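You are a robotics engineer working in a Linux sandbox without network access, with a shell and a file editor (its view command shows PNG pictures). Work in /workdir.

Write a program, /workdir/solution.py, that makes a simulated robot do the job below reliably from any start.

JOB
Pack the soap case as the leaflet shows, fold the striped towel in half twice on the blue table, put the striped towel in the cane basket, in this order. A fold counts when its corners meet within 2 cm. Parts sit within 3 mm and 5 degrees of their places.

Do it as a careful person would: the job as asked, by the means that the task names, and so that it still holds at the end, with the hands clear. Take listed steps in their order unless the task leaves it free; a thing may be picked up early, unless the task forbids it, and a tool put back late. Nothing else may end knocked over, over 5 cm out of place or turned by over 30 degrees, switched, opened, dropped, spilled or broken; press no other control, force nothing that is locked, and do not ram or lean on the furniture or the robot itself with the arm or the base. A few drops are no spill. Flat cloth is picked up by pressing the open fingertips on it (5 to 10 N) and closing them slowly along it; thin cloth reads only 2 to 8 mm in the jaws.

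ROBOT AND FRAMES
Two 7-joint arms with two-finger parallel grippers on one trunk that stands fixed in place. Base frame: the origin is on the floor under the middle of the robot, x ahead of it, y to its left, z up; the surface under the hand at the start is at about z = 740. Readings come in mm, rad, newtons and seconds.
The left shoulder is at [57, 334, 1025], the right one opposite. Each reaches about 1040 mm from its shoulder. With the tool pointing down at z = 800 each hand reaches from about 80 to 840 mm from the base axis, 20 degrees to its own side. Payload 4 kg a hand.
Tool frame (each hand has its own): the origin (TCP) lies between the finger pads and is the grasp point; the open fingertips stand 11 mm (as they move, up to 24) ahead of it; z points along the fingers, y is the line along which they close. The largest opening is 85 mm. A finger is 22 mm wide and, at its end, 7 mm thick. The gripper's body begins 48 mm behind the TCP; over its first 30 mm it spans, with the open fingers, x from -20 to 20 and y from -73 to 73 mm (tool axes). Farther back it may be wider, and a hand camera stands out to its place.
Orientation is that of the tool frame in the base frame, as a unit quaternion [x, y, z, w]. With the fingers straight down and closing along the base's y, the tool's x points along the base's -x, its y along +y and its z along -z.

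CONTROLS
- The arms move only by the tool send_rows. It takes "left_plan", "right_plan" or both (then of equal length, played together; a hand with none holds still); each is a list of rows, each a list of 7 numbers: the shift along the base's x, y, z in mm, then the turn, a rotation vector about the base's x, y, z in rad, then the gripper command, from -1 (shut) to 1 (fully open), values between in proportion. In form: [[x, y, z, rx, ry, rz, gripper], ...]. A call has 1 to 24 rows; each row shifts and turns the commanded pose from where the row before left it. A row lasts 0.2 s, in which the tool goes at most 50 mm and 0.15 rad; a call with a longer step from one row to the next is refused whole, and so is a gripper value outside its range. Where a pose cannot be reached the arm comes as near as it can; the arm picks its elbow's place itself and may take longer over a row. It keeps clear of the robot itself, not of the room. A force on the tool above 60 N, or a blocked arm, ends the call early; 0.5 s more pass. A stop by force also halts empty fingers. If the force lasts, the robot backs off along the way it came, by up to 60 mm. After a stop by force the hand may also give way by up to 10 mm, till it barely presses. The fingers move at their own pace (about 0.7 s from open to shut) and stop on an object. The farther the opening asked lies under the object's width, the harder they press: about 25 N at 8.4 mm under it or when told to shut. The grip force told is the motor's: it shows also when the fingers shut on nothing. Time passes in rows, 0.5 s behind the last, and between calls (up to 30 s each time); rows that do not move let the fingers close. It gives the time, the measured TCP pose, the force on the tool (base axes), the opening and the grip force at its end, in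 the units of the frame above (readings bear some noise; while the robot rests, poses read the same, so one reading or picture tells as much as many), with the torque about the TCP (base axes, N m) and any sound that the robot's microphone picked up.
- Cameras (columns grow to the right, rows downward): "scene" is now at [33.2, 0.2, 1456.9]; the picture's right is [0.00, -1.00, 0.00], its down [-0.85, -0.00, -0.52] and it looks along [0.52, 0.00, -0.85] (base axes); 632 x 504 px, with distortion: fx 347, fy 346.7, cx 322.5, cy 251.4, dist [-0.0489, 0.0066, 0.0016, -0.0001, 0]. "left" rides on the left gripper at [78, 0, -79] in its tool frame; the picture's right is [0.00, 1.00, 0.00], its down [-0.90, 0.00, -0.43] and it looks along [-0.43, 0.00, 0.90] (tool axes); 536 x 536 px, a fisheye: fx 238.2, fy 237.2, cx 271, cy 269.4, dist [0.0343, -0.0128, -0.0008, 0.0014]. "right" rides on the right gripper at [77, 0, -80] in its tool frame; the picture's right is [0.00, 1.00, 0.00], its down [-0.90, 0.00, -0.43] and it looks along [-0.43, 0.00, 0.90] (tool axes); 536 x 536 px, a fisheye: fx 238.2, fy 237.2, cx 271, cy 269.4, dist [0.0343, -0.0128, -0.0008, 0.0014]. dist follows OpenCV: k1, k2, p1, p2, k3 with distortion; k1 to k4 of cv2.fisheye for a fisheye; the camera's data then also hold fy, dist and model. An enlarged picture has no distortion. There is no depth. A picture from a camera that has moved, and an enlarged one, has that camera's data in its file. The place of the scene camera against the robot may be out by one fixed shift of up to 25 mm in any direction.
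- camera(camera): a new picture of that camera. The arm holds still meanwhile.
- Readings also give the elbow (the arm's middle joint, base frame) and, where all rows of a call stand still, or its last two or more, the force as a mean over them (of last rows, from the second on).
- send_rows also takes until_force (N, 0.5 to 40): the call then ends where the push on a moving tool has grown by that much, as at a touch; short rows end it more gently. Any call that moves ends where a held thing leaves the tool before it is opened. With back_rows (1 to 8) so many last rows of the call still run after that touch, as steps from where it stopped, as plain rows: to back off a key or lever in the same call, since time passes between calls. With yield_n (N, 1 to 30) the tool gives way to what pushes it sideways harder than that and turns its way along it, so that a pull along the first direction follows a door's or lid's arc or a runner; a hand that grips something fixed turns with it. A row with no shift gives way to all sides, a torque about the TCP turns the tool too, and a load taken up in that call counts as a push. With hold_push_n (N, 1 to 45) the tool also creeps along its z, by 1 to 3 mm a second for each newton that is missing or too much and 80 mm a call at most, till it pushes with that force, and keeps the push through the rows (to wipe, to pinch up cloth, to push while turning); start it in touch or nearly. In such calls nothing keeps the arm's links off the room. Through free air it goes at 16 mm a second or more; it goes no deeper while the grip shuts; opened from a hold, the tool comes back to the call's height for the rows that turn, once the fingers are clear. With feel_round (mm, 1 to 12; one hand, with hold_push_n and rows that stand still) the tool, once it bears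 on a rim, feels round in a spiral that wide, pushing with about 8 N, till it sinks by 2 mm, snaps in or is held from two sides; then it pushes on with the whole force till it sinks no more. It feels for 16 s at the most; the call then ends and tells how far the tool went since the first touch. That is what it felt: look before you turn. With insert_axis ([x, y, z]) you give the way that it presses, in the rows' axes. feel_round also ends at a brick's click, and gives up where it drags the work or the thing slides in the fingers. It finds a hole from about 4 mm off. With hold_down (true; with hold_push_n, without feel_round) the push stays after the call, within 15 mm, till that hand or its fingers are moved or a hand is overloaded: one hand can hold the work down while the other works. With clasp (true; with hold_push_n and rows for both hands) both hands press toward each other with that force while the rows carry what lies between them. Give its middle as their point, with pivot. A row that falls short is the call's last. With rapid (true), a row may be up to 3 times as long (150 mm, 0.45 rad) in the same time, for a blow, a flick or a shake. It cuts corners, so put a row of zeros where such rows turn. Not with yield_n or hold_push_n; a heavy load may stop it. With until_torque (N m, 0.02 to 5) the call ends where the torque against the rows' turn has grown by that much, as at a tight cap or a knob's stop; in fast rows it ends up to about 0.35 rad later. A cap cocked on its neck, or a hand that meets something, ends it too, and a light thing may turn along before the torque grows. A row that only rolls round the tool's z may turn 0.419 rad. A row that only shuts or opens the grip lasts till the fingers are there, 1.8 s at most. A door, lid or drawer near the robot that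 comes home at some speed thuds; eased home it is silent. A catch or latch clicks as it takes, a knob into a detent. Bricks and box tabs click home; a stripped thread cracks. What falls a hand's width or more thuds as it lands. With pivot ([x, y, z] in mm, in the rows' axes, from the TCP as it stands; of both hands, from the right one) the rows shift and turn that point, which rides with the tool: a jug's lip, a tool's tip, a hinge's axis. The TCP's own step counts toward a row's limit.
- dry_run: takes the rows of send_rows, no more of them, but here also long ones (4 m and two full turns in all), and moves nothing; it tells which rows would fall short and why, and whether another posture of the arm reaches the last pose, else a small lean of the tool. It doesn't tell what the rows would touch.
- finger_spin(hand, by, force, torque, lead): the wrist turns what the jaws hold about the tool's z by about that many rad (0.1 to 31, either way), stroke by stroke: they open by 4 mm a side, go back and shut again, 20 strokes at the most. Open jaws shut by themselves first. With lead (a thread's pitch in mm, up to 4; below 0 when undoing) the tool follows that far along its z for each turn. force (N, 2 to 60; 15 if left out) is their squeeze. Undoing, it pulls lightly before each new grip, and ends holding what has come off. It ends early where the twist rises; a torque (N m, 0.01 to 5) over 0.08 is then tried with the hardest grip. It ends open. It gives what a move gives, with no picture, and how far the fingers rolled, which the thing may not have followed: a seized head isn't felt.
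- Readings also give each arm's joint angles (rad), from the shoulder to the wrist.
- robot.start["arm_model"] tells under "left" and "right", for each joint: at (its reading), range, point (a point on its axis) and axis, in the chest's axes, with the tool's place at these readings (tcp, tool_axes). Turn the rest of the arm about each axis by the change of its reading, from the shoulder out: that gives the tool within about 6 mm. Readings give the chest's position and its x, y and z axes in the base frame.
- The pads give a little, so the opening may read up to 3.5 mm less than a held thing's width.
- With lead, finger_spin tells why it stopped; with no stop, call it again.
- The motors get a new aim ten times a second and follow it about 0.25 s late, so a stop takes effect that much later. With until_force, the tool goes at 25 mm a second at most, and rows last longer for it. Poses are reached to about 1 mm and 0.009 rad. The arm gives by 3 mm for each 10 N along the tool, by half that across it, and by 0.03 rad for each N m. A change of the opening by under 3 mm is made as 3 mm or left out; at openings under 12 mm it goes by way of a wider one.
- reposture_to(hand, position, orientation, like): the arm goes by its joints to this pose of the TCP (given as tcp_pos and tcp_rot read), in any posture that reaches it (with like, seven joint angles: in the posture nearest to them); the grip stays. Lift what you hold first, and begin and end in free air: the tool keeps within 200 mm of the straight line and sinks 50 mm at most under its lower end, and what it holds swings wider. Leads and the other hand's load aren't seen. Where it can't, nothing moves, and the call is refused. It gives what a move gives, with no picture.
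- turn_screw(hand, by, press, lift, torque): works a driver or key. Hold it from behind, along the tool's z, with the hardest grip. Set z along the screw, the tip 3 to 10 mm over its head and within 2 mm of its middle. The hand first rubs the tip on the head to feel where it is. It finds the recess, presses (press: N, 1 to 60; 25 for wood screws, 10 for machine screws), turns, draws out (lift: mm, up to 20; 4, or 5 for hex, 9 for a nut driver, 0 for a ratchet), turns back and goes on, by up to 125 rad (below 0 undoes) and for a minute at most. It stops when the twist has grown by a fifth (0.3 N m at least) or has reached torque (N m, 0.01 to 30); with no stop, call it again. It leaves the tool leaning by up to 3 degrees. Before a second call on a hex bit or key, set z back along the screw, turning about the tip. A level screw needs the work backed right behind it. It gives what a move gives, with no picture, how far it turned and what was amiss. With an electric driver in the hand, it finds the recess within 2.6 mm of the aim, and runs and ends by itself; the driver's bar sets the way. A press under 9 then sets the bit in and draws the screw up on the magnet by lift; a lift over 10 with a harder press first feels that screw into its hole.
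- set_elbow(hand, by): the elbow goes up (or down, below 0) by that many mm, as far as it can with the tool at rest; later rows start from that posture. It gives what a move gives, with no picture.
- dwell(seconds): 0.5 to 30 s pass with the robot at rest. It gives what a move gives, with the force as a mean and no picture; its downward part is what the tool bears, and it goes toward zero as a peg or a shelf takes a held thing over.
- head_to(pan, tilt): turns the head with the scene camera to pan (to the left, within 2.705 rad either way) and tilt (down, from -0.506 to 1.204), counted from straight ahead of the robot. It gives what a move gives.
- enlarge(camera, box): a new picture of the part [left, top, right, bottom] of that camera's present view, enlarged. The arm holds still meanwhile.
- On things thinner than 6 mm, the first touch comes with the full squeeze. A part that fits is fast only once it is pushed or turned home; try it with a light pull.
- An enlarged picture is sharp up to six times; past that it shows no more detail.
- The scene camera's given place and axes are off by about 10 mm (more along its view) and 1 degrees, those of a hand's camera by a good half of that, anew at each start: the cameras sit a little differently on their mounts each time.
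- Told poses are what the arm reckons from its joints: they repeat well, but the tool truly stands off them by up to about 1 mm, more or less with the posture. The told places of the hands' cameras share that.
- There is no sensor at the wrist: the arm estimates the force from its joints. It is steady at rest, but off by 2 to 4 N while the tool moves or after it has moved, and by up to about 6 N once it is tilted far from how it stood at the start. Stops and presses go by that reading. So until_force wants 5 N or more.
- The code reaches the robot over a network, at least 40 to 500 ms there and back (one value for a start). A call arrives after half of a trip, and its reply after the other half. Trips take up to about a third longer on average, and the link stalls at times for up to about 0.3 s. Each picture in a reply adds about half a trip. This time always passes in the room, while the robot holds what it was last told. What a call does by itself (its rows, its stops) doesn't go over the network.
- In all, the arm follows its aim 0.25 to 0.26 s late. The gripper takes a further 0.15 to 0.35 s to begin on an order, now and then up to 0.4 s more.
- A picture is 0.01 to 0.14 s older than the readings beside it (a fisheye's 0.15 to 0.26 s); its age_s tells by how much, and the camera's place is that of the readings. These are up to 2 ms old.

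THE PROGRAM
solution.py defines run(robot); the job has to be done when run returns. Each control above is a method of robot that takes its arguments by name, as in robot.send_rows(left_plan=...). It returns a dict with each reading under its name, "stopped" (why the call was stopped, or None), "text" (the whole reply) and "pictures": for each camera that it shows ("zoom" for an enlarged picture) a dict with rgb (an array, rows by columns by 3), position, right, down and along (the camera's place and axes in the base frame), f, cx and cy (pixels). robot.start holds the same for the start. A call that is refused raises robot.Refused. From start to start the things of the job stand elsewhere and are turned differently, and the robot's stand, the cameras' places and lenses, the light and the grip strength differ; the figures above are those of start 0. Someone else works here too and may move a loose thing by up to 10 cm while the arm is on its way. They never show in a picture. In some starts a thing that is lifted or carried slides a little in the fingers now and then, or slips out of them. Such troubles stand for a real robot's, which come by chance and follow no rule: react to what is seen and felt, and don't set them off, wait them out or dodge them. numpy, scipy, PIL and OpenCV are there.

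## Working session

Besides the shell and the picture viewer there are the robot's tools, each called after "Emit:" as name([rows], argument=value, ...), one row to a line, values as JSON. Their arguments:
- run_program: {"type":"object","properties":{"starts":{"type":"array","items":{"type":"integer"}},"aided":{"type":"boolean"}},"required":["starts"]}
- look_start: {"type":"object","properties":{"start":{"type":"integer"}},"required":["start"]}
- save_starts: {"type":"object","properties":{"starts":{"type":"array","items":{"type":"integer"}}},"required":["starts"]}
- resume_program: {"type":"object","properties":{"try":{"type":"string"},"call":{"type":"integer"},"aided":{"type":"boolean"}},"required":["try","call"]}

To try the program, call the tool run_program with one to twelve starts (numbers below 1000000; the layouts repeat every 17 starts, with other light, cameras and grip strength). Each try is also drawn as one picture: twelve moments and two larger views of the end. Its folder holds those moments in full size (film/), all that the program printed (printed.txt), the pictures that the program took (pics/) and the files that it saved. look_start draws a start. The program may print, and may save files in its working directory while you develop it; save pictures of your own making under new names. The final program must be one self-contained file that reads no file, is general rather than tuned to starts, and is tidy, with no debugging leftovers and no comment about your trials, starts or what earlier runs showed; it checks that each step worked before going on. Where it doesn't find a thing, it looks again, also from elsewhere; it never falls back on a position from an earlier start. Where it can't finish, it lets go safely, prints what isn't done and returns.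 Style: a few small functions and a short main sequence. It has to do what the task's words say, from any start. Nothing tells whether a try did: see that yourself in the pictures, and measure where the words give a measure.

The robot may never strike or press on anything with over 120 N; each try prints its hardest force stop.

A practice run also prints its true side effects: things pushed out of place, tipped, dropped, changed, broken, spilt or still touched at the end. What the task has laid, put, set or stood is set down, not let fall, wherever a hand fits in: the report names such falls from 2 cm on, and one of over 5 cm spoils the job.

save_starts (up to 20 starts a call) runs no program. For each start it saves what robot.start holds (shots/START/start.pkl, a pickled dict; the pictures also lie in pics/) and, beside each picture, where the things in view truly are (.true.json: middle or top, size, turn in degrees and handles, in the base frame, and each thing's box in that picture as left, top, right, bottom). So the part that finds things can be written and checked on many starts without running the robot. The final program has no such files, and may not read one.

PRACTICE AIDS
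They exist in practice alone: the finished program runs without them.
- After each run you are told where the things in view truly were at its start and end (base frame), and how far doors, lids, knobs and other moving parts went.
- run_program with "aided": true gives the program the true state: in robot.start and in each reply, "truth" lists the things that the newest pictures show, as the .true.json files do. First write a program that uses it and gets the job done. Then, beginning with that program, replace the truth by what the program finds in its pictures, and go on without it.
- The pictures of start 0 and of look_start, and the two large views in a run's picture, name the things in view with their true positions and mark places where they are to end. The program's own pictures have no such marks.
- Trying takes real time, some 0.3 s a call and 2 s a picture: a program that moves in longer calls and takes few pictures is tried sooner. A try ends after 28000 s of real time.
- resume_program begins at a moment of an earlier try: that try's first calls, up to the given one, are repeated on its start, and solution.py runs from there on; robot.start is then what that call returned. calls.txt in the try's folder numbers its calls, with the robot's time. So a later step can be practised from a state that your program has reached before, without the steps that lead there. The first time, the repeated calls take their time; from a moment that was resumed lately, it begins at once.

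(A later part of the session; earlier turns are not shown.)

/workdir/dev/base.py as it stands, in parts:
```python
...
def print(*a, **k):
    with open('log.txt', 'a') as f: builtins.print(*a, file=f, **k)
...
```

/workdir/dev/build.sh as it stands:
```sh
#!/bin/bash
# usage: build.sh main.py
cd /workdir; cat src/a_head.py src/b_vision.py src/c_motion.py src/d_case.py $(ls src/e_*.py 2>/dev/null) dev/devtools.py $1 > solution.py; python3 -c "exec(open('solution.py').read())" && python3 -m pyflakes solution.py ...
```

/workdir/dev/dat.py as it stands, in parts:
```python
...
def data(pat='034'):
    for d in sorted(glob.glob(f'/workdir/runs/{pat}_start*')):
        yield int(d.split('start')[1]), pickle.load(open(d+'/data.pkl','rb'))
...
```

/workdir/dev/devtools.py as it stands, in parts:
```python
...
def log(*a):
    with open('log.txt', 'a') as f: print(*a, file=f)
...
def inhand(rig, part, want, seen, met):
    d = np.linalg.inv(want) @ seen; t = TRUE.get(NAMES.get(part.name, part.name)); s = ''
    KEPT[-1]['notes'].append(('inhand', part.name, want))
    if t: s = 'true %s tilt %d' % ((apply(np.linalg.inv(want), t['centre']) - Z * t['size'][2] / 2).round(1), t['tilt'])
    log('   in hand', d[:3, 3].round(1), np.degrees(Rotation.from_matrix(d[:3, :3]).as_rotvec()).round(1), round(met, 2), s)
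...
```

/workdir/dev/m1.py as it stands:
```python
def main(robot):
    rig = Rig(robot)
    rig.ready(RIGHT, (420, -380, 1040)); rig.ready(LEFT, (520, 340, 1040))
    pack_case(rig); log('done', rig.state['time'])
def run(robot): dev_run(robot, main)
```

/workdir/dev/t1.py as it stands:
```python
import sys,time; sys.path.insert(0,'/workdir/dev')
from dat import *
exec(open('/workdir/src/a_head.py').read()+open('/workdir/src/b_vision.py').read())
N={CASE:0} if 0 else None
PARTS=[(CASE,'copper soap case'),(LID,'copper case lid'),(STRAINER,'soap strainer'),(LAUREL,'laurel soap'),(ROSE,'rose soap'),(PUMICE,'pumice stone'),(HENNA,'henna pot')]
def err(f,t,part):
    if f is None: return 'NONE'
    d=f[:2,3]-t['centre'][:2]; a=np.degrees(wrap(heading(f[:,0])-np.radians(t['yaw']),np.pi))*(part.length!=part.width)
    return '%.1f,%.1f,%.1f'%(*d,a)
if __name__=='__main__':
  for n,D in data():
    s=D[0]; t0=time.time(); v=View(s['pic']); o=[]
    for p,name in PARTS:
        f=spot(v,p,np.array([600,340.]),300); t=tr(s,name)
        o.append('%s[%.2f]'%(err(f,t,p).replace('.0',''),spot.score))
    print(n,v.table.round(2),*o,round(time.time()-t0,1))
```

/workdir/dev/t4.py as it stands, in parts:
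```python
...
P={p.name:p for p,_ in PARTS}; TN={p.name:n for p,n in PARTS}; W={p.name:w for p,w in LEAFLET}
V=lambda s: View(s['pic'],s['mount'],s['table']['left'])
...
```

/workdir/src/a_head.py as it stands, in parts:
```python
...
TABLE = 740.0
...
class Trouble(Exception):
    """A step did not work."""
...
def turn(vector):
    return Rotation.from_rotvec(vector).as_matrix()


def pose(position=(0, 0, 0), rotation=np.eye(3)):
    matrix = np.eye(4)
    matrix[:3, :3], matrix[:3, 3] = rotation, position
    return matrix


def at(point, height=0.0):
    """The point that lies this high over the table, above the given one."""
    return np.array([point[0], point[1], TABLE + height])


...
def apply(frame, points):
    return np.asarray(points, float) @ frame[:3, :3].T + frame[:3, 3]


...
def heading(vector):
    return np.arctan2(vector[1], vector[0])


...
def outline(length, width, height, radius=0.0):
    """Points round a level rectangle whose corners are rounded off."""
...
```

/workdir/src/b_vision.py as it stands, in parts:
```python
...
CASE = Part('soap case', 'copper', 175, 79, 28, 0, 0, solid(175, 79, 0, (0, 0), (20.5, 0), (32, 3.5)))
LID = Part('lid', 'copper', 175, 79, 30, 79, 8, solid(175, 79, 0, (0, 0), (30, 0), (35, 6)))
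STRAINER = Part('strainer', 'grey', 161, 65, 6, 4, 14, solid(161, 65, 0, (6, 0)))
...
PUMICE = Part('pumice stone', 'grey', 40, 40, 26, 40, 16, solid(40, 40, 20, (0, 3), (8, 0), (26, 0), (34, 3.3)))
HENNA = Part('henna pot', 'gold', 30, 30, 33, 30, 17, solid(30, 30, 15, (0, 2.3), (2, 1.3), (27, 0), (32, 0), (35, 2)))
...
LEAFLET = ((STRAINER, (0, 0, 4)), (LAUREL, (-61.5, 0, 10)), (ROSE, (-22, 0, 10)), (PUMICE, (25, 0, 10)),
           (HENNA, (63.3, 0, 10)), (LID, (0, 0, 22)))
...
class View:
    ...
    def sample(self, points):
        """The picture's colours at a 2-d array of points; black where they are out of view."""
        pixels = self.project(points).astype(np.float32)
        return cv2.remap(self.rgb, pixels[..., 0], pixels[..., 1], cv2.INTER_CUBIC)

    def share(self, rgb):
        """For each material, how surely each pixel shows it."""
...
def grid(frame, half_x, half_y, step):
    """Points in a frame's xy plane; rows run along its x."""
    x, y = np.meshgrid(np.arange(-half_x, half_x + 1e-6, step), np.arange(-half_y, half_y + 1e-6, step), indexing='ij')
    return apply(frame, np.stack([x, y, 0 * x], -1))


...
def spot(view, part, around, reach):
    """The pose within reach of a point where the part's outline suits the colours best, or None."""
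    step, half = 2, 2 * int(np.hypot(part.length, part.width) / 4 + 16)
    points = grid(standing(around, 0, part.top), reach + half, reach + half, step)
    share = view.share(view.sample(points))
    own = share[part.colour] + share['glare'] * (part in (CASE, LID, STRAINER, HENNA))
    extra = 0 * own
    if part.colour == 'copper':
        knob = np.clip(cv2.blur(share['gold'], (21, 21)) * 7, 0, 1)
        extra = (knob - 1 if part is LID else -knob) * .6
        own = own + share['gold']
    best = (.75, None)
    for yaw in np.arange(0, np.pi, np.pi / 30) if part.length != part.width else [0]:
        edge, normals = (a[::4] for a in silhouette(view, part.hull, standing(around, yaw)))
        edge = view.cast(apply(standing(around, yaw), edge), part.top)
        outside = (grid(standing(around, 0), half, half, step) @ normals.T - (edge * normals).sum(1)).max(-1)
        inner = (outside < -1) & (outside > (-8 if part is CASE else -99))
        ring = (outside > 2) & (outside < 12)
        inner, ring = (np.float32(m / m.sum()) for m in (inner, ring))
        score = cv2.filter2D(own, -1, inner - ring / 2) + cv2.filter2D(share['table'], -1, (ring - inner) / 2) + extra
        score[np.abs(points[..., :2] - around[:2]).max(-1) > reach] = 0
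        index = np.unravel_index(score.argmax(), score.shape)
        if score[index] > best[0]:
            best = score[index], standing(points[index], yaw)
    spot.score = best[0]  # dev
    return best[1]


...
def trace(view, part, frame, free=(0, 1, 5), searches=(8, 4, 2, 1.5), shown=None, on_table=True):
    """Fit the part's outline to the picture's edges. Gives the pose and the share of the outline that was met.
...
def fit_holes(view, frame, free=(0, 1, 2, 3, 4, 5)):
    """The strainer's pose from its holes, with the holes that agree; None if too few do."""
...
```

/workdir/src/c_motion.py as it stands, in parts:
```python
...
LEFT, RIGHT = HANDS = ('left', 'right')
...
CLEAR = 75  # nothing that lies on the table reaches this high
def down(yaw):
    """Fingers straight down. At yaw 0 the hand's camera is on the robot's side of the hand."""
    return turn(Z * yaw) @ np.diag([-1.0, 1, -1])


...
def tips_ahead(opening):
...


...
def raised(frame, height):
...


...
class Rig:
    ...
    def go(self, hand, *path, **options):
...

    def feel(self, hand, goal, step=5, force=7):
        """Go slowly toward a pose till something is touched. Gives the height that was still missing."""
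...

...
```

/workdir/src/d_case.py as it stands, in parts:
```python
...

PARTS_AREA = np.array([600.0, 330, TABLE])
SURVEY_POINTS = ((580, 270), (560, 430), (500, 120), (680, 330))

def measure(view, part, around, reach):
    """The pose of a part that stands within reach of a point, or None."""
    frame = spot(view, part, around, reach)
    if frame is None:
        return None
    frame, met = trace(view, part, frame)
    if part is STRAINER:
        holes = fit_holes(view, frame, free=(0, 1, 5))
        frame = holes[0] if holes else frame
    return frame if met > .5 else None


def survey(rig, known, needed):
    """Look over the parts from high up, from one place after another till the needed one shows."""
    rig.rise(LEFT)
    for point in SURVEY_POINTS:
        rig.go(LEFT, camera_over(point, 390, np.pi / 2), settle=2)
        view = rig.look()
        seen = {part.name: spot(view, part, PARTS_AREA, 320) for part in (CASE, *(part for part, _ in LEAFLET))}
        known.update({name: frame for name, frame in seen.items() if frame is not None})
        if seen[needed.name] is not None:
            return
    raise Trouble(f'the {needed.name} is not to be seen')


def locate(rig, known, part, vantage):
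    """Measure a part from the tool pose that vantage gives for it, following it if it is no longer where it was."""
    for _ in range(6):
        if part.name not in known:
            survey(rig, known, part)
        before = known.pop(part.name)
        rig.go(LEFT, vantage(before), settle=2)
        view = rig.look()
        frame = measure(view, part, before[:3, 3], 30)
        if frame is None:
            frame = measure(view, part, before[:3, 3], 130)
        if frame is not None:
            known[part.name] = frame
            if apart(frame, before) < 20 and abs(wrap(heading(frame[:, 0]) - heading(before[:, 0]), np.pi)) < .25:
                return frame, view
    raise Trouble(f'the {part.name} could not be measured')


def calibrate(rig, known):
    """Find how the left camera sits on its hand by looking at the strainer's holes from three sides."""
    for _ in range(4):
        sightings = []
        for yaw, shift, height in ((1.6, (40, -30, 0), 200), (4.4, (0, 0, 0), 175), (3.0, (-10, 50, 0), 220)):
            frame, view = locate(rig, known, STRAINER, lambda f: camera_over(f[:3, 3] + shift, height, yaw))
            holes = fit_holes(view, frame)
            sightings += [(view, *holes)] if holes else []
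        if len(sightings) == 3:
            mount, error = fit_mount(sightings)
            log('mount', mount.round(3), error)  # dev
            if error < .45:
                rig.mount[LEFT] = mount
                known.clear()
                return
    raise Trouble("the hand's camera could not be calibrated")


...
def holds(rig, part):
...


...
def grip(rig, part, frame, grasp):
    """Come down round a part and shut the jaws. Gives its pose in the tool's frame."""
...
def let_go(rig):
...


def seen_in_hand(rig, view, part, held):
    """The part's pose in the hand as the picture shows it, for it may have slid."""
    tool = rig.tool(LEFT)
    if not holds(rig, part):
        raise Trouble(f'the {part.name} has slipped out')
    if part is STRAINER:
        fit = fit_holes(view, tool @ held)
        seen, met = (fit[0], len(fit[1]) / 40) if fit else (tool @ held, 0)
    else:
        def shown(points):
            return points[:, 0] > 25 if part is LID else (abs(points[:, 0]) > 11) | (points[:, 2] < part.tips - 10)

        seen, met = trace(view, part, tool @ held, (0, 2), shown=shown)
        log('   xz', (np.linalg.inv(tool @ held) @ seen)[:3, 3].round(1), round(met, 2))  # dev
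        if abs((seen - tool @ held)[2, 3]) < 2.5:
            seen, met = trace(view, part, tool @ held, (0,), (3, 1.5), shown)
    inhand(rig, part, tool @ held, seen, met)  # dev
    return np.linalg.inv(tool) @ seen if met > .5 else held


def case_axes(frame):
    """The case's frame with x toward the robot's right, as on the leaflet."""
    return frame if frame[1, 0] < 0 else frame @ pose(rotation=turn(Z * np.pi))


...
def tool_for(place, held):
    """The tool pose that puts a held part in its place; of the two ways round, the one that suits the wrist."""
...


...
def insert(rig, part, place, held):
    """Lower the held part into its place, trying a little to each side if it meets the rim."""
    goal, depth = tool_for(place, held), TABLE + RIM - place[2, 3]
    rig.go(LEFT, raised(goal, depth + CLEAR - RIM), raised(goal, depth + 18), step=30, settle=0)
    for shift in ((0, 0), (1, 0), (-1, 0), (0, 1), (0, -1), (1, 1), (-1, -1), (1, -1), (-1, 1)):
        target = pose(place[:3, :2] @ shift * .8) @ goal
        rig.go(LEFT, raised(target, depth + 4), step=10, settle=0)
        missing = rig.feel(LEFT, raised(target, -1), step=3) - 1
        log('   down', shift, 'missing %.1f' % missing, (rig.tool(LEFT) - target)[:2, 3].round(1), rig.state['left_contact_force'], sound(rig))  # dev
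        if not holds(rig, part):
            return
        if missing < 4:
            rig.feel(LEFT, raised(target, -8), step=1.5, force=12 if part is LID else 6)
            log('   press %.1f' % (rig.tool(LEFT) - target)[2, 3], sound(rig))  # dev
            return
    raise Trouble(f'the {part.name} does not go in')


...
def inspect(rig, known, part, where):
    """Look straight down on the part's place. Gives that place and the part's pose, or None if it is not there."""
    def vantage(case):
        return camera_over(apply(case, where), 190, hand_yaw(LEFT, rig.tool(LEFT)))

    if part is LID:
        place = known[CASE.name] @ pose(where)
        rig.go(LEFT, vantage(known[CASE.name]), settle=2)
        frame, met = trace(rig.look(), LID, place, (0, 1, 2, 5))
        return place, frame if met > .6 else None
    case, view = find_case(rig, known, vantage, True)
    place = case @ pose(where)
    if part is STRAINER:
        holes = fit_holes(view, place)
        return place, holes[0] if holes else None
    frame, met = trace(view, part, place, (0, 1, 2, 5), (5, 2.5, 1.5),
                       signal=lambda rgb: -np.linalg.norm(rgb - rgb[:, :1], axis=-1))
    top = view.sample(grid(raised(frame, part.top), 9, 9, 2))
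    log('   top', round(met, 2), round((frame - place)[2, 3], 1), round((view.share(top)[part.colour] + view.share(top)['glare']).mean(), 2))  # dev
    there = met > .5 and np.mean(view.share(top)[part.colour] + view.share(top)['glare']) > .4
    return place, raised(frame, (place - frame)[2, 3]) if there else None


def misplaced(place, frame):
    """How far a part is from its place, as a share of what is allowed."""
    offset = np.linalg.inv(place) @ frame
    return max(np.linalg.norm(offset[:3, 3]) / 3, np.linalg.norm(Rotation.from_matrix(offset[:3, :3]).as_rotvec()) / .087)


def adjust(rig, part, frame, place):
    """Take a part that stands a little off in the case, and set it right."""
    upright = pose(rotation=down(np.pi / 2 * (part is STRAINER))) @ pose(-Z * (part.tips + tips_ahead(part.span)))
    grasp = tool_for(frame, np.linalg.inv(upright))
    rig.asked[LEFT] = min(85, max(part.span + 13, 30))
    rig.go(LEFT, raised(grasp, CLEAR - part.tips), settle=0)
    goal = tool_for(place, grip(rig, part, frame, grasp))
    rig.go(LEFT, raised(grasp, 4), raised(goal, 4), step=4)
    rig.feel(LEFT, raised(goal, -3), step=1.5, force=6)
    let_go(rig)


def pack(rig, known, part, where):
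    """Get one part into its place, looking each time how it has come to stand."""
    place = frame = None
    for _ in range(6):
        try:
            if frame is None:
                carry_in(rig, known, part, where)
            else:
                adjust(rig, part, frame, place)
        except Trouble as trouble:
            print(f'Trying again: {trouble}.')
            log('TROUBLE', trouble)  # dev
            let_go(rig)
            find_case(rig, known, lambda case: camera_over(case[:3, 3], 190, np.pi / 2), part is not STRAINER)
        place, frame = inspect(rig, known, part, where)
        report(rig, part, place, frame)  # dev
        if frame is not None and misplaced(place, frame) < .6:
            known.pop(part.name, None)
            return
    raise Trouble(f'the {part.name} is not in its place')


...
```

View /workdir/my/a.png

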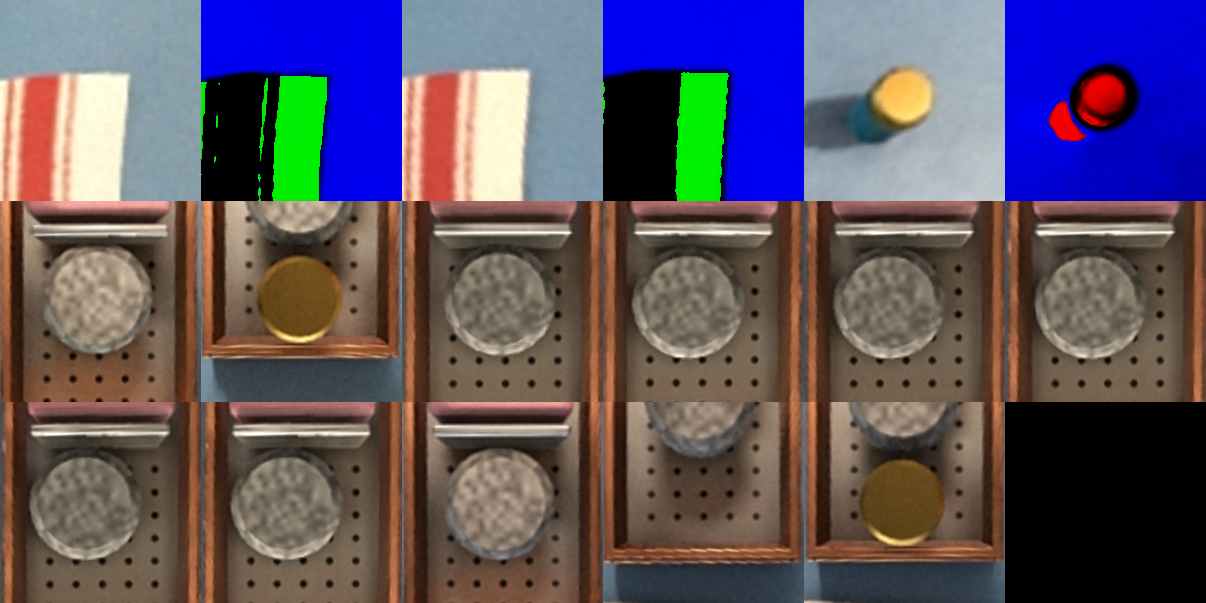

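```bash
cd /workdir && python3 - <<'E'
p='src/b_vision.py'; s=open(p).read()
s=s.replace("""    own = share[part.colour] + share['glare'] * (part in (CASE, LID, STRAINER, HENNA))
""","""    own = share[part.colour]
    if part in (CASE, LID, STRAINER, HENNA):
        own = own + share['glare'] * np.clip(cv2.blur(own, (17, 17)) * 20, 0, 1)
""")
open(p,'w').write(s)
E
cd dev; cat > t15.py <<'E'
from t4 import *
for n,D in data('036'):
    for s in D:
        if 'inspect' in s['tag'] and s['notes']:
            v=V(s); case=case_axes(s['notes'][0][2])
            k=np.argmin([np.linalg.norm((apply(case,w)-v.frame[:3,3])[:2]) for p,w in LEAFLET[:5]])
            if k==0: continue
            p,w=LEAFLET[k]; place=case@pose(w); c,t=tr(s,'copper soap case'),tr(s,TN[p.name])
            T=(turn(-Z*heading(place[:,0]))@(np.array(t['centre'])-c['centre']))[:2]-w[:2]
            o=[]
            for hull in (p.hull,)+((outline(35,35,33,17.5),) if p is PUMICE else ()):
                f,m=trace(v,p._replace(hull=hull),place,searches=(10,3,1.5,1.5),on_table=False); d=np.linalg.inv(place)@f
                top=v.sample(grid(raised(f,p.top),9,9,2))
                o.append('%5.1f %5.1f %4.1f [%.2f %.2f]'%(*d[:2,3],np.degrees(heading(d[:,0])),m,v.share(top)[p.colour].mean()))
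            print(n,p.name[:5],*o,'true',T.round(1))
print('inhand')
for n,D in data('036'):
    for s in D:
        for tag,name,f in s['notes']:
            if tag=='inhand' and name!='strainer':
                v=V(s); p=P[name]; t=tr(s,TN[name]); o=[]
                sh=(lambda x:x[:,0]>25) if p is LID else (lambda x:x[:,2]<20) if p is HENNA else (lambda x:(abs(x[:,0])>11)|(x[:,2]<p.tips-10))
                for fr in ((0,),(0,2)):
                  for ot in (True,False):
                    g,m=trace(v,p,f,fr,shown=sh,on_table=ot); d=(np.linalg.inv(f)@g)[:3,3]; o.append('%5.1f %5.1f [%.2f]'%(d[0],d[2],m))
                print(n,name[:5],*o,(apply(np.linalg.inv(f),t['centre'])-Z*t['size'][2]/2).round(1))
E
python3 t15.py
```

```text
716 laure  -0.3   0.4 -0.3 [0.99 0.94] true [-0.5  1.1]
716 rose    6.2  -6.1  0.0 [0.46 0.02] true [-192.7  -46.6]
716 rose    0.3  -0.7  0.2 [0.84 0.91] true [-0.  -0.2]
716 pumic  -0.6  -1.0  0.0 [0.73 0.88]   0.8  -1.3  0.0 [0.74 0.88] true [-1.  -0.8]
716 henna  -0.8  -0.7  0.0 [0.88 0.96] true [-0.3 -0.4]
719 laure  -0.5   0.6 -0.2 [0.88 0.93] true [0.4 0.4]
719 rose    0.0   0.1  0.2 [1.00 0.95] true [ 1.  -0.2]
719 pumic  -0.3  -1.1 -0.0 [0.73 0.90]   1.4  -0.9 -0.0 [0.68 0.90] true [ 0.1 -0.4]
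719 pumic   1.0  -5.5  0.0 [0.73 0.90]   2.5  -5.4  0.0 [0.65 0.90] true [ 0.3 -6. ]
719 pumic   0.9  -5.8  0.0 [0.63 0.90]   2.5  -5.8  0.0 [0.67 0.90] true [ 0.3 -5.9]
719 pumic   0.9  -5.8  0.0 [0.73 0.90]   2.4  -6.0  0.0 [0.66 0.90] true [ 0.3 -5.9]
719 pumic   1.0  -5.8 -0.0 [0.66 0.90]   2.6  -5.6 -0.0 [0.64 0.90] true [ 0.3 -5.9]
719 pumic   0.9  -5.7 -0.0 [0.64 0.90]   2.4  -5.7 -0.0 [0.66 0.89] true [ 0.3 -6. ]
720 laure  -0.3   0.4  0.0 [0.86 0.93] true [-0.7  0.3]
720 rose    5.8   5.6 -0.1 [0.41 0.03] true [-196.7  106.9]
720 rose    5.9   5.7 -0.2 [0.39 0.03] true [-196.7  106.9]
720 rose    1.6   0.3  0.2 [0.57 0.96] true [2.  0.7]
720 rose   -0.1  -0.6 -0.2 [0.98 0.95] true [-0.1 -0.1]
720 pumic   0.1  -1.0 -0.0 [0.65 0.89]  -0.9  -2.6 -0.0 [0.65 0.89] true [ 0.1 -0.1]
720 henna   2.0  -4.6 -0.0 [0.61 0.00] true [-289.  -106.4]
720 henna   0.0  -0.9  0.0 [0.93 0.94] true [-0.1 -0.6]
722 laure   0.1   0.6 -0.0 [0.80 0.94] true [0.4 0.1]
722 rose   -5.0   0.2  0.6 [0.76 0.94] true [-4.   0.3]
722 rose   -8.5   0.2  0.0 [0.89 0.95] true [-8.   0.5]
722 rose    4.2   0.0 -0.3 [0.57 0.63] true [-9.   0.5]
722 rose    4.3  -0.5  0.1 [0.57 0.61] true [-9.1 -0.6]
722 rose    4.2  -0.1 -0.2 [0.57 0.63] true [-10.    0.3]
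722 rose    4.3  -0.2 -0.2 [0.59 0.60] true [-10.    0.3]
inhand
716 laure  -0.1   0.0 [0.67]  -0.3   0.0 [0.62]   0.6   1.1 [0.76]   1.0   1.4 [0.73] [ 0.4 -0.4  0.1]
716 rose   -1.2  -0.0 [0.68]  -1.1  -0.0 [0.71]  -0.3   1.2 [0.72]  -0.6   0.7 [0.67] [-0.8 -0.2 -0.1]
716 pumic   1.4   0.0 [0.67]   1.6   0.0 [0.44]   1.2  -0.3 [0.70]  -6.8  -8.4 [0.63] [ 0.6 -0.3 -0.4]
716 henna  -0.2   0.0 [0.29]  -0.1   0.0 [0.32]  -7.0 -14.2 [0.62]   4.1   8.7 [0.34] [-0.  -0.9  0.2]
716 lid   1.0   0.0 [0.38]   1.0   0.0 [0.38]   0.6   1.8 [0.68]   1.4  -1.8 [0.70] [ 1.4 -0.2 -0.1]
719 laure  -0.1   0.0 [0.78]  -0.3   0.0 [0.58]   0.0   0.2 [0.75]   0.5   1.3 [0.84] [0.2 0.7 0.6]
719 rose   -0.2   0.0 [0.68]  -0.2  -0.0 [0.58]   0.6   1.3 [0.89]  -0.3  -0.3 [0.58] [0.1 0.5 0.1]
719 pumic   0.4  -0.0 [0.66]   0.2   0.0 [0.68]   0.8   0.6 [0.66]   0.8   0.8 [0.68] [-0.8  0.9  0. ]
720 laure  -0.0  -0.0 [0.77]  -0.3  -0.0 [0.93]  -0.3  -0.3 [0.82]   0.5   0.9 [0.98] [0.6 0.2 0.3]
720 rose   -6.5  -0.0 [0.53]  -6.4   0.0 [0.79]  -5.1   1.4 [0.76]  -7.4  -2.8 [0.50] [-5.7 -0.7  0.6]
720 pumic  -0.1  -0.0 [0.67]   0.9   0.0 [0.75]   0.0   0.2 [0.64]   1.6   0.8 [0.94] [ 0.8 -0.1 -0.2]
720 henna   0.0   0.0 [0.61]   0.2   0.0 [0.86]  -0.2  -0.5 [0.64]   2.1   3.5 [0.77] [ 1.  -0.6  0.4]
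720 henna  -0.5   0.0 [0.55]  -0.4  -0.0 [0.67]   1.8   4.3 [0.55]   3.0   6.2 [0.67] [ 0.5 -0.3  0.4]
720 lid  -0.5   0.0 [0.70]  -0.5   0.0 [0.70]  -0.3  -1.1 [0.76]  -0.6   0.2 [0.70] [-0.1  0.4  0.4]
722 laure  -0.3   0.0 [0.49]  -0.1   0.0 [0.88]   3.1   5.3 [0.53]   0.0   0.4 [0.87] [ 0.  -0.4  0.3]
722 rose   -5.7   0.0 [0.72]  -5.4   0.0 [0.86]  -5.3   0.4 [0.78]  -5.3   0.1 [0.94] [-5.3 -0.4 -0.1]
```

```bash
cd /workdir && python3 - <<'E'
p='src/d_case.py'; s=open(p).read()
def rep(a,b):
    global s
    assert a in s, a
    s=s.replace(a,b)
rep("PARTS_AREA = np.array([600.0, 330, TABLE])\nSURVEY_POINTS = ((580, 270), (560, 430), (500, 120), (680, 330))","SURVEY_POINTS = ((580, 300), (560, 450), (500, 150), (680, 330))")
rep("spot(view, part, PARTS_AREA, 320)","spot(view, part, at(view.frame[:3, 3]), 300)")
rep("""    frame, met = trace(view, part, frame)
    if part is STRAINER:
        holes = fit_holes(view, frame, free=(0, 1, 5))
        frame = holes[0] if holes else frame
    return frame if met > .5 else None
""","""    frame, met = trace(view, part, frame)
    if part is STRAINER and strainer_holes(view, frame):
        return (fit_holes(view, frame, (0, 1, 5)) or [frame])[0]
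    return frame if met > .5 else None


def strainer_holes(view, frame):
    return fit_holes(view, trace(view, STRAINER, frame, range(6), (5, 3, 1.5))[0])
""")
rep("            holes = fit_holes(view, frame)\n            sightings","            holes = strainer_holes(view, frame)\n            sightings")
old=s[s.index("def seen_in_hand("):s.index("def case_axes(")]
rep(old,'''def seen_in_hand(rig, view, part, held):
    """The part's pose in the hand as the picture shows it, for it may have slid."""
    def shown(points):
        return points[:, 0] > 25 if part is LID else (abs(points[:, 0]) > 11) | (points[:, 2] < part.tips - 10)

    tool = rig.tool(LEFT)
    if not holds(rig, part):
        raise Trouble(f'the {part.name} has slipped out')
    if part is STRAINER:
        holes = fit_holes(view, tool @ held)
        seen, met = (holes[0], 1) if holes else (None, 0)
    else:
        seen, met = trace(view, part, tool @ held, (0,), shown=shown, on_table=False)
    inhand(rig, part, tool @ held, tool @ held if seen is None else seen, met)  # dev
    return np.linalg.inv(tool) @ seen if met > .3 else held


''')
rep("        if missing < 4:\n","        if missing < depth / 2:\n")
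old=s[s.index("    frame, met = trace(view, part, place, (0, 1, 2, 5), (5"):s.index("def misplaced(")]
rep(old,'''    best = (1.25, None)
    for along in (0, -8, 8):
        frame, met = trace(view, part, place @ pose(X * along), searches=(6, 3, 1.5, 1.5), on_table=False)
        share = view.share(view.sample(grid(raised(frame, part.top), 9, 9, 2)))
        best = max(best, (met + np.mean(share[part.colour] + share['glare']), frame), key=lambda pair: pair[0])
    log('   top', round(best[0], 2))  # dev
    return place, best[1]


''')
old=s[s.index("def adjust("):s.index("def pack(")]
rep(old,'''def adjust(rig, part, frame, place):
    """Take a part that stands a little off in the case, with the fingertips above the rim, and set it right."""
    part = part._replace(tips=24) if part.span > 10 and part is not LID else part
    upright = pose(rotation=down(np.pi / 2 * (part is STRAINER))) @ pose(-Z * (part.tips + tips_ahead(part.span)))
    grasp = tool_for(frame, np.linalg.inv(upright))
    rig.asked[LEFT] = min(85, max(part.span + 13, 30))
    rig.go(LEFT, raised(grasp, CLEAR - part.tips), settle=0)
    goal = tool_for(place, grip(rig, part, frame, grasp))
    rig.go(LEFT, raised(grasp, 4), raised(goal, 4), step=4)
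    rig.feel(LEFT, raised(goal, -3), step=1.5, force=6)
    let_go(rig)


''')
rep("    for _ in range(6):\n        try:\n            if frame is None:","    for attempt in range(6):\n        try:\n            if frame is None:")
rep("misplaced(place, frame) < .6:","misplaced(place, frame) < .6 + .06 * attempt:")
open(p,'w').write(s)
E
dev/build.sh dev/m1.py
```

```text
(no output)
```

Emit:
run_program(starts=[714,715,717,721,723,724,725,726,727,728], aided=true)

```text
start 714: the program ran to its end; ended at 190 s after 110 calls; force stops 0; side effects: none; picture: runs/037_start714/film.png
truly, at the start (base frame, mm): copper soap case middle [551.0, 253.0, 756.0], turned -86.0 degrees; soap strainer middle [434.0, 226.0, 761.0], turned -87.0 degrees; laurel soap middle [609.0, 496.0, 757.0], turned 88.0 degrees; rose soap middle [688.0, 474.0, 757.0], turned 161.0 degrees; pumice stone middle [716.0, 380.0, 757.0], turned -65.0 degrees; henna pot middle [366.0, 207.0, 757.0], turned 81.0 degrees; copper case lid middle [733.0, 247.0, 769.0], turned -90.0 degrees; striped towel middle [547.0, -65.0, 741.0], its own corners [[410.0, 145.0, 748.0], [401.0, -255.0, 741.0], [678.0, -270.0, 741.0], [686.0, 131.0, 741.0]], 100% lying open; blue table top [700.0, -20.0, 740.0], turned -90.0 degrees; hamam basket top [604.0, -418.0, 745.0], turned -89.0 degrees
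truly, at the end (base frame, mm): copper soap case middle [551.0, 253.0, 756.0], turned -86.0 degrees; soap strainer middle [551.0, 253.0, 765.0], turned -86.0 degrees; copper case lid middle [552.0, 252.0, 791.0], turned -86.0 degrees; striped towel middle [547.0, -65.0, 741.0], its own corners [[409.0, 146.0, 741.0], [401.0, -255.0, 741.0], [678.0, -270.0, 741.0], [686.0, 131.0, 741.0]], 100% lying open; blue table top [700.0, -20.0, 740.0], turned -90.0 degrees; hamam basket top [604.0, -418.0, 745.0], turned -89.0 degrees; cane basket middle [604.0, -418.0, 760.0], turned -89.0 degrees; leaflet middle [904.0, 198.0, 873.0], turned -87.0 degrees

start 715: the program ran to its end; ended at 220 s after 131 calls; force stops 0; side effects: none; picture: runs/037_start715/film.png
truly, at the start (base frame, mm): copper soap case middle [564.0, 273.0, 756.0], turned -94.0 degrees; soap strainer middle [435.0, 306.0, 761.0], turned -103.0 degrees; laurel soap middle [773.0, 286.0, 757.0], turned 14.0 degrees; rose soap middle [566.0, 430.0, 757.0], turned -101.0 degrees; pumice stone middle [734.0, 440.0, 757.0], turned 49.0 degrees; henna pot middle [675.0, 502.0, 757.0], turned -1.0 degrees; copper case lid middle [678.0, 273.0, 769.0], turned -85.0 degrees; striped towel middle [596.0, -67.0, 741.0], its own corners [[427.0, 121.0, 741.0], [480.0, -276.0, 741.0], [756.0, -250.0, 741.0], [703.0, 147.0, 741.0]], 100% lying open; blue table top [700.0, -20.0, 740.0], turned -90.0 degrees; hamam basket top [542.0, -417.0, 745.0], turned -85.0 degrees
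truly, at the end (base frame, mm): copper soap case middle [564.0, 272.0, 756.0], turned -94.0 degrees; soap strainer middle [564.0, 272.0, 765.0], turned -94.0 degrees; rose soap middle [566.0, 294.0, 767.0], turned -94.0 degrees; pumice stone middle [563.0, 249.0, 767.0], turned 97.0 degrees; henna pot middle [559.0, 209.0, 767.0], turned -18.0 degrees; copper case lid middle [564.0, 273.0, 791.0], turned -94.0 degrees; striped towel middle [596.0, -67.0, 741.0], its own corners [[427.0, 121.0, 741.0], [480.0, -276.0, 741.0], [756.0, -250.0, 741.0], [703.0, 147.0, 741.0]], 100% lying open; blue table top [700.0, -20.0, 740.0], turned -90.0 degrees; hamam basket top [542.0, -417.0, 745.0], turned -85.0 degrees; cane basket middle [542.0, -417.0, 760.0], turned -85.0 degrees; leaflet middle [914.0, 295.0, 873.0], turned -92.0 degrees
Trying again: the strainer has slipped out.

start 717: the program ran to its end; ended at 232 s after 152 calls; force stops 0; side effects: none; picture: runs/037_start717/film.png
truly, at the start (base frame, mm): copper soap case middle [598.0, 331.0, 756.0], turned -93.0 degrees; soap strainer middle [463.0, 303.0, 761.0], turned 115.0 degrees; laurel soap middle [531.0, 466.0, 757.0], turned -72.0 degrees; rose soap middle [514.0, 555.0, 757.0], turned -40.0 degrees; pumice stone middle [610.0, 552.0, 757.0], turned 90.0 degrees; henna pot middle [444.0, 484.0, 757.0], turned 111.0 degrees; copper case lid middle [746.0, 337.0, 769.0], turned -100.0 degrees; striped towel middle [653.0, -6.0, 741.0], its own corners [[502.0, 197.0, 741.0], [518.0, -204.0, 741.0], [796.0, -203.0, 741.0], [779.0, 197.0, 741.0]], 100% lying open; blue table top [750.0, 30.0, 740.0], turned -90.0 degrees; hamam basket top [573.0, -345.0, 745.0], turned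 -84.0 degrees
truly, at the end (base frame, mm): copper soap case middle [600.0, 358.0, 756.0], turned -92.0 degrees; soap strainer middle [599.0, 357.0, 765.0], turned 88.0 degrees; laurel soap middle [602.0, 419.0, 767.0], turned -92.0 degrees; copper case lid middle [599.0, 358.0, 791.0], turned -92.0 degrees; striped towel middle [653.0, -6.0, 741.0], its own corners [[502.0, 197.0, 741.0], [518.0, -204.0, 741.0], [796.0, -203.0, 741.0], [779.0, 197.0, 741.0]], 100% lying open; hamam basket top [573.0, -345.0, 745.0], turned -84.0 degrees; leaflet middle [922.0, 396.0, 873.0], turned -91.0 degrees; cane basket middle [573.0, -345.0, 760.0], turned -84.0 degrees

start 721: the program ran to its end; ended at 562 s after 288 calls; force stops 0; side effects: none; picture: runs/037_start721/film.png
truly, at the start (base frame, mm): copper soap case middle [597.0, 359.0, 756.0], turned -86.0 degrees; soap strainer middle [480.0, 360.0, 761.0], turned -109.0 degrees; laurel soap middle [562.0, 544.0, 757.0], turned 179.0 degrees; rose soap middle [734.0, 557.0, 757.0], turned 60.0 degrees; pumice stone middle [446.0, 528.0, 757.0], turned 8.0 degrees; henna pot middle [625.0, 553.0, 757.0], turned -151.0 degrees; copper case lid middle [732.0, 356.0, 769.0], turned -109.0 degrees; striped towel middle [600.0, 1.0, 741.0], its own corners [[441.0, 198.0, 741.0], [473.0, -202.0, 741.0], [750.0, -191.0, 741.0], [718.0, 209.0, 741.0]], 100% lying open; blue table top [750.0, 30.0, 740.0], turned -90.0 degrees; hamam basket top [680.0, -337.0, 745.0], turned -94.0 degrees
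truly, at the end (base frame, mm): copper soap case middle [598.0, 359.0, 756.0], turned -86.0 degrees; soap strainer middle [599.0, 359.0, 765.0], turned -86.0 degrees; laurel soap middle [595.0, 420.0, 767.0], turned 94.0 degrees; rose soap middle [597.0, 380.0, 767.0], turned 94.0 degrees; pumice stone middle [601.0, 334.0, 767.0], turned -1.0 degrees; henna pot middle [676.0, 524.0, 757.0], turned -151.0 degrees; copper case lid middle [732.0, 356.0, 769.0], turned -109.0 degrees; striped towel middle [600.0, 1.0, 741.0], its own corners [[441.0, 198.0, 741.0], [473.0, -202.0, 741.0], [750.0, -191.0, 741.0], [718.0, 209.0, 741.0]], 100% lying open; hamam basket top [680.0, -337.0, 745.0], turned -94.0 degrees; leaflet middle [939.0, 376.0, 873.0], turned -97.0 degrees; cane basket middle [680.0, -337.0, 760.0], turned -94.0 degrees
Trying again: the laurel soap has slipped out.
Trying again: the henna pot could not be measured.
Trying again: the henna pot could not be measured.
Trying again: the henna pot could not be measured.
Trying again: the henna pot could not be measured.
Trying again: the henna pot could not be measured.
Trying again: the henna pot could not be measured.

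start 723: the program ran to its end; ended at 202 s after 112 calls; force stops 0; side effects: none; picture: runs/037_start723/film.png
truly, at the start (base frame, mm): copper soap case middle [604.0, 204.0, 756.0], turned -99.0 degrees; soap strainer middle [485.0, 214.0, 761.0], turned -100.0 degrees; laurel soap middle [537.0, 351.0, 757.0], turned -83.0 degrees; rose soap middle [580.0, 443.0, 757.0], turned 174.0 degrees; pumice stone middle [673.0, 423.0, 757.0], turned 94.0 degrees; henna pot middle [473.0, 421.0, 757.0], turned -168.0 degrees; copper case lid middle [751.0, 197.0, 769.0], turned -70.0 degrees; striped towel middle [649.0, -118.0, 741.0], its own corners [[498.0, 85.0, 741.0], [514.0, -316.0, 741.0], [791.0, -315.0, 741.0], [775.0, 85.0, 741.0]], 100% lying open; blue table top [750.0, -70.0, 740.0], turned -90.0 degrees; hamam basket top [635.0, -458.0, 745.0], turned -76.0 degrees; cane basket middle [635.0, -458.0, 760.0], turned -76.0 degrees
truly, at the end (base frame, mm): copper soap case middle [604.0, 203.0, 756.0], turned -99.0 degrees; soap strainer middle [605.0, 203.0, 765.0], turned -99.0 degrees; laurel soap middle [614.0, 263.0, 767.0], turned -99.0 degrees; copper case lid middle [605.0, 203.0, 791.0], turned -99.0 degrees; striped towel middle [649.0, -118.0, 741.0], its own corners [[498.0, 85.0, 741.0], [514.0, -316.0, 741.0], [791.0, -315.0, 741.0], [775.0, 85.0, 741.0]], 100% lying open; blue table top [750.0, -70.0, 740.0], turned -90.0 degrees; hamam basket top [635.0, -458.0, 745.0], turned -76.0 degrees; cane basket middle [635.0, -458.0, 760.0], turned -76.0 degrees; leaflet middle [966.0, 138.0, 873.0], turned -88.0 degrees

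start 724: the program ran to its end; ended at 220 s after 110 calls; force stops 0; side effects: none; picture: runs/037_start724/film.png
truly, at the start (base frame, mm): copper soap case middle [564.0, 225.0, 756.0], turned -99.0 degrees; soap strainer middle [462.0, 183.0, 761.0], turned -91.0 degrees; laurel soap middle [552.0, 416.0, 757.0], turned 91.0 degrees; rose soap middle [751.0, 452.0, 757.0], turned -118.0 degrees; pumice stone middle [632.0, 416.0, 757.0], turned -155.0 degrees; henna pot middle [432.0, 358.0, 757.0], turned 63.0 degrees; copper case lid middle [709.0, 248.0, 769.0], turned -86.0 degrees; striped towel middle [599.0, -112.0, 741.0], its own corners [[462.0, 100.0, 741.0], [453.0, -301.0, 741.0], [729.0, -318.0, 741.0], [739.0, 83.0, 741.0]], 100% lying open; blue table top [700.0, -70.0, 740.0], turned -90.0 degrees; hamam basket top [562.0, -477.0, 745.0], turned -104.0 degrees; cane basket middle [562.0, -477.0, 760.0], turned -104.0 degrees
truly, at the end (base frame, mm): copper soap case middle [565.0, 225.0, 756.0], turned -98.0 degrees; soap strainer middle [565.0, 225.0, 765.0], turned -98.0 degrees; copper case lid middle [565.0, 225.0, 791.0], turned -98.0 degrees; striped towel middle [599.0, -112.0, 741.0], its own corners [[462.0, 100.0, 741.0], [453.0, -301.0, 741.0], [729.0, -318.0, 741.0], [739.0, 83.0, 741.0]], 100% lying open; blue table top [700.0, -70.0, 740.0], turned -90.0 degrees; hamam basket top [562.0, -477.0, 745.0], turned -104.0 degrees; leaflet middle [913.0, 255.0, 873.0], turned -95.0 degrees; cane basket middle [562.0, -477.0, 760.0], turned -104.0 degrees

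start 725: the program ran to its end; ended at 249 s after 118 calls; force stops 0; side effects: none; picture: runs/037_start725/film.png
truly, at the start (base frame, mm): copper soap case middle [589.0, 248.0, 756.0], turned -75.0 degrees; soap strainer middle [430.0, 254.0, 761.0], turned -122.0 degrees; laurel soap middle [397.0, 443.0, 757.0], turned -2.0 degrees; rose soap middle [580.0, 443.0, 757.0], turned -36.0 degrees; pumice stone middle [678.0, 500.0, 757.0], turned -173.0 degrees; henna pot middle [515.0, 385.0, 757.0], turned -86.0 degrees; copper case lid middle [729.0, 295.0, 769.0], turned 95.0 degrees; striped towel middle [579.0, -69.0, 741.0], its own corners [[418.0, 126.0, 741.0], [455.0, -274.0, 741.0], [731.0, -259.0, 741.0], [693.0, 139.0, 741.0]], 100% lying open; blue table top [700.0, -20.0, 740.0], turned -90.0 degrees; hamam basket top [614.0, -440.0, 745.0], turned -117.0 degrees
truly, at the end (base frame, mm): copper soap case middle [589.0, 248.0, 756.0], turned -75.0 degrees; soap strainer middle [589.0, 248.0, 765.0], turned -75.0 degrees; henna pot middle [606.0, 186.0, 767.0], turned -85.0 degrees; copper case lid middle [590.0, 248.0, 791.0], turned 105.0 degrees; striped towel middle [579.0, -69.0, 741.0], its own corners [[418.0, 126.0, 741.0], [455.0, -274.0, 741.0], [731.0, -259.0, 741.0], [693.0, 139.0, 741.0]], 100% lying open; blue table top [700.0, -20.0, 740.0], turned -90.0 degrees; hamam basket top [614.0, -440.0, 745.0], turned -117.0 degrees; cane basket middle [614.0, -440.0, 760.0], turned -117.0 degrees; leaflet middle [918.0, 185.0, 873.0], turned -89.0 degrees

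start 726: the program ran to its end; ended at 247 s after 158 calls; force stops 0; side effects: none; picture: runs/037_start726/film.png
truly, at the start (base frame, mm): copper soap case middle [562.0, 268.0, 756.0], turned -88.0 degrees; soap strainer middle [438.0, 326.0, 761.0], turned -87.0 degrees; laurel soap middle [561.0, 397.0, 757.0], turned -87.0 degrees; rose soap middle [515.0, 510.0, 757.0], turned -37.0 degrees; pumice stone middle [653.0, 438.0, 757.0], turned -3.0 degrees; henna pot middle [718.0, 460.0, 757.0], turned -87.0 degrees; copper case lid middle [671.0, 265.0, 769.0], turned -89.0 degrees; striped towel middle [604.0, -62.0, 741.0], its own corners [[438.0, 128.0, 741.0], [485.0, -270.0, 741.0], [761.0, -248.0, 741.0], [714.0, 150.0, 741.0]], 100% lying open; blue table top [700.0, -20.0, 740.0], turned -90.0 degrees; hamam basket top [653.0, -433.0, 745.0], turned -103.0 degrees
truly, at the end (base frame, mm): copper soap case middle [562.0, 268.0, 756.0], turned -88.0 degrees; soap strainer middle [562.0, 268.0, 765.0], turned -88.0 degrees; laurel soap middle [559.0, 330.0, 767.0], turned -88.0 degrees; copper case lid middle [562.0, 267.0, 791.0], turned -88.0 degrees; striped towel middle [604.0, -62.0, 741.0], its own corners [[438.0, 128.0, 741.0], [485.0, -270.0, 741.0], [761.0, -248.0, 741.0], [714.0, 150.0, 741.0]], 100% lying open; blue table top [700.0, -20.0, 740.0], turned -90.0 degrees; hamam basket top [653.0, -433.0, 745.0], turned -103.0 degrees; leaflet middle [875.0, 137.0, 873.0], turned -96.0 degrees; cane basket middle [653.0, -433.0, 760.0], turned -103.0 degrees
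Trying again: the strainer has slipped out.
Trying again: the rose soap has slipped out.

start 727: the program ran to its end; ended at 200 s after 120 calls; force stops 0; side effects: none; picture: runs/037_start727/film.png
truly, at the start (base frame, mm): copper soap case middle [553.0, 304.0, 756.0], turned -85.0 degrees; soap strainer middle [430.0, 349.0, 761.0], turned -88.0 degrees; laurel soap middle [608.0, 453.0, 757.0], turned 169.0 degrees; rose soap middle [679.0, 470.0, 757.0], turned -117.0 degrees; pumice stone middle [594.0, 539.0, 757.0], turned -21.0 degrees; henna pot middle [511.0, 464.0, 757.0], turned 57.0 degrees; copper case lid middle [670.0, 315.0, 769.0], turned -90.0 degrees; striped towel middle [594.0, -16.0, 741.0], its own corners [[430.0, 176.0, 741.0], [473.0, -223.0, 741.0], [749.0, -203.0, 741.0], [706.0, 195.0, 741.0]], 100% lying open; blue table top [700.0, 30.0, 740.0], turned -90.0 degrees; hamam basket top [562.0, -390.0, 745.0], turned -71.0 degrees
truly, at the end (base frame, mm): copper soap case middle [554.0, 305.0, 756.0], turned -85.0 degrees; soap strainer middle [554.0, 305.0, 765.0], turned -85.0 degrees; laurel soap middle [549.0, 366.0, 767.0], turned 95.0 degrees; henna pot middle [559.0, 242.0, 767.0], turned 48.0 degrees; copper case lid middle [554.0, 304.0, 791.0], turned -85.0 degrees; striped towel middle [594.0, -16.0, 741.0], its own corners [[430.0, 176.0, 741.0], [473.0, -223.0, 741.0], [749.0, -203.0, 741.0], [706.0, 195.0, 741.0]], 100% lying open; hamam basket top [562.0, -390.0, 745.0], turned -71.0 degrees; cane basket middle [562.0, -390.0, 760.0], turned -71.0 degrees; leaflet middle [885.0, 197.0, 873.0], turned -82.0 degrees

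start 728: the program ran to its end; ended at 212 s after 124 calls; force stops 0; side effects: none; picture: runs/037_start728/film.png
truly, at the start (base frame, mm): copper soap case middle [592.0, 254.0, 756.0], turned -84.0 degrees; soap strainer middle [454.0, 246.0, 761.0], turned -87.0 degrees; laurel soap middle [557.0, 419.0, 757.0], turned 50.0 degrees; rose soap middle [572.0, 507.0, 757.0], turned -144.0 degrees; pumice stone middle [659.0, 467.0, 757.0], turned 88.0 degrees; henna pot middle [437.0, 391.0, 757.0], turned 78.0 degrees; copper case lid middle [754.0, 284.0, 769.0], turned -83.0 degrees; striped towel middle [599.0, -44.0, 741.0], its own corners [[452.0, 162.0, 741.0], [460.0, -239.0, 741.0], [737.0, -244.0, 741.0], [729.0, 157.0, 741.0]], 100% lying open; blue table top [750.0, -20.0, 740.0], turned -90.0 degrees; hamam basket top [732.0, -414.0, 745.0], turned -101.0 degrees
truly, at the end (base frame, mm): copper soap case middle [592.0, 254.0, 756.0], turned -84.0 degrees; soap strainer middle [592.0, 254.0, 765.0], turned -85.0 degrees; laurel soap middle [587.0, 315.0, 767.0], turned 95.0 degrees; rose soap middle [590.0, 276.0, 767.0], turned -85.0 degrees; pumice stone middle [601.0, 544.0, 757.0], turned 78.0 degrees; henna pot middle [437.0, 391.0, 757.0], turned 78.0 degrees; copper case lid middle [754.0, 284.0, 769.0], turned -83.0 degrees; striped towel middle [599.0, -44.0, 741.0], its own corners [[452.0, 162.0, 741.0], [460.0, -239.0, 741.0], [737.0, -244.0, 741.0], [729.0, 157.0, 741.0]], 100% lying open; blue table top [750.0, -20.0, 740.0], turned -90.0 degrees; hamam basket top [732.0, -414.0, 745.0], turned -101.0 degrees; leaflet middle [945.0, 206.0, 873.0], turned -91.0 degrees; cane basket middle [732.0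, -414.0, 760.0], turned -101.0 degrees
Trying again: the pumice stone is not in the jaws.
Trying again: the pumice stone is not in the jaws.
Trying again: the pumice stone is not in the jaws.
Trying again: the pumice stone is not in the jaws.
Trying again: the pumice stone is not in the jaws.
Trying again: the pumice stone is not in the jaws.
```

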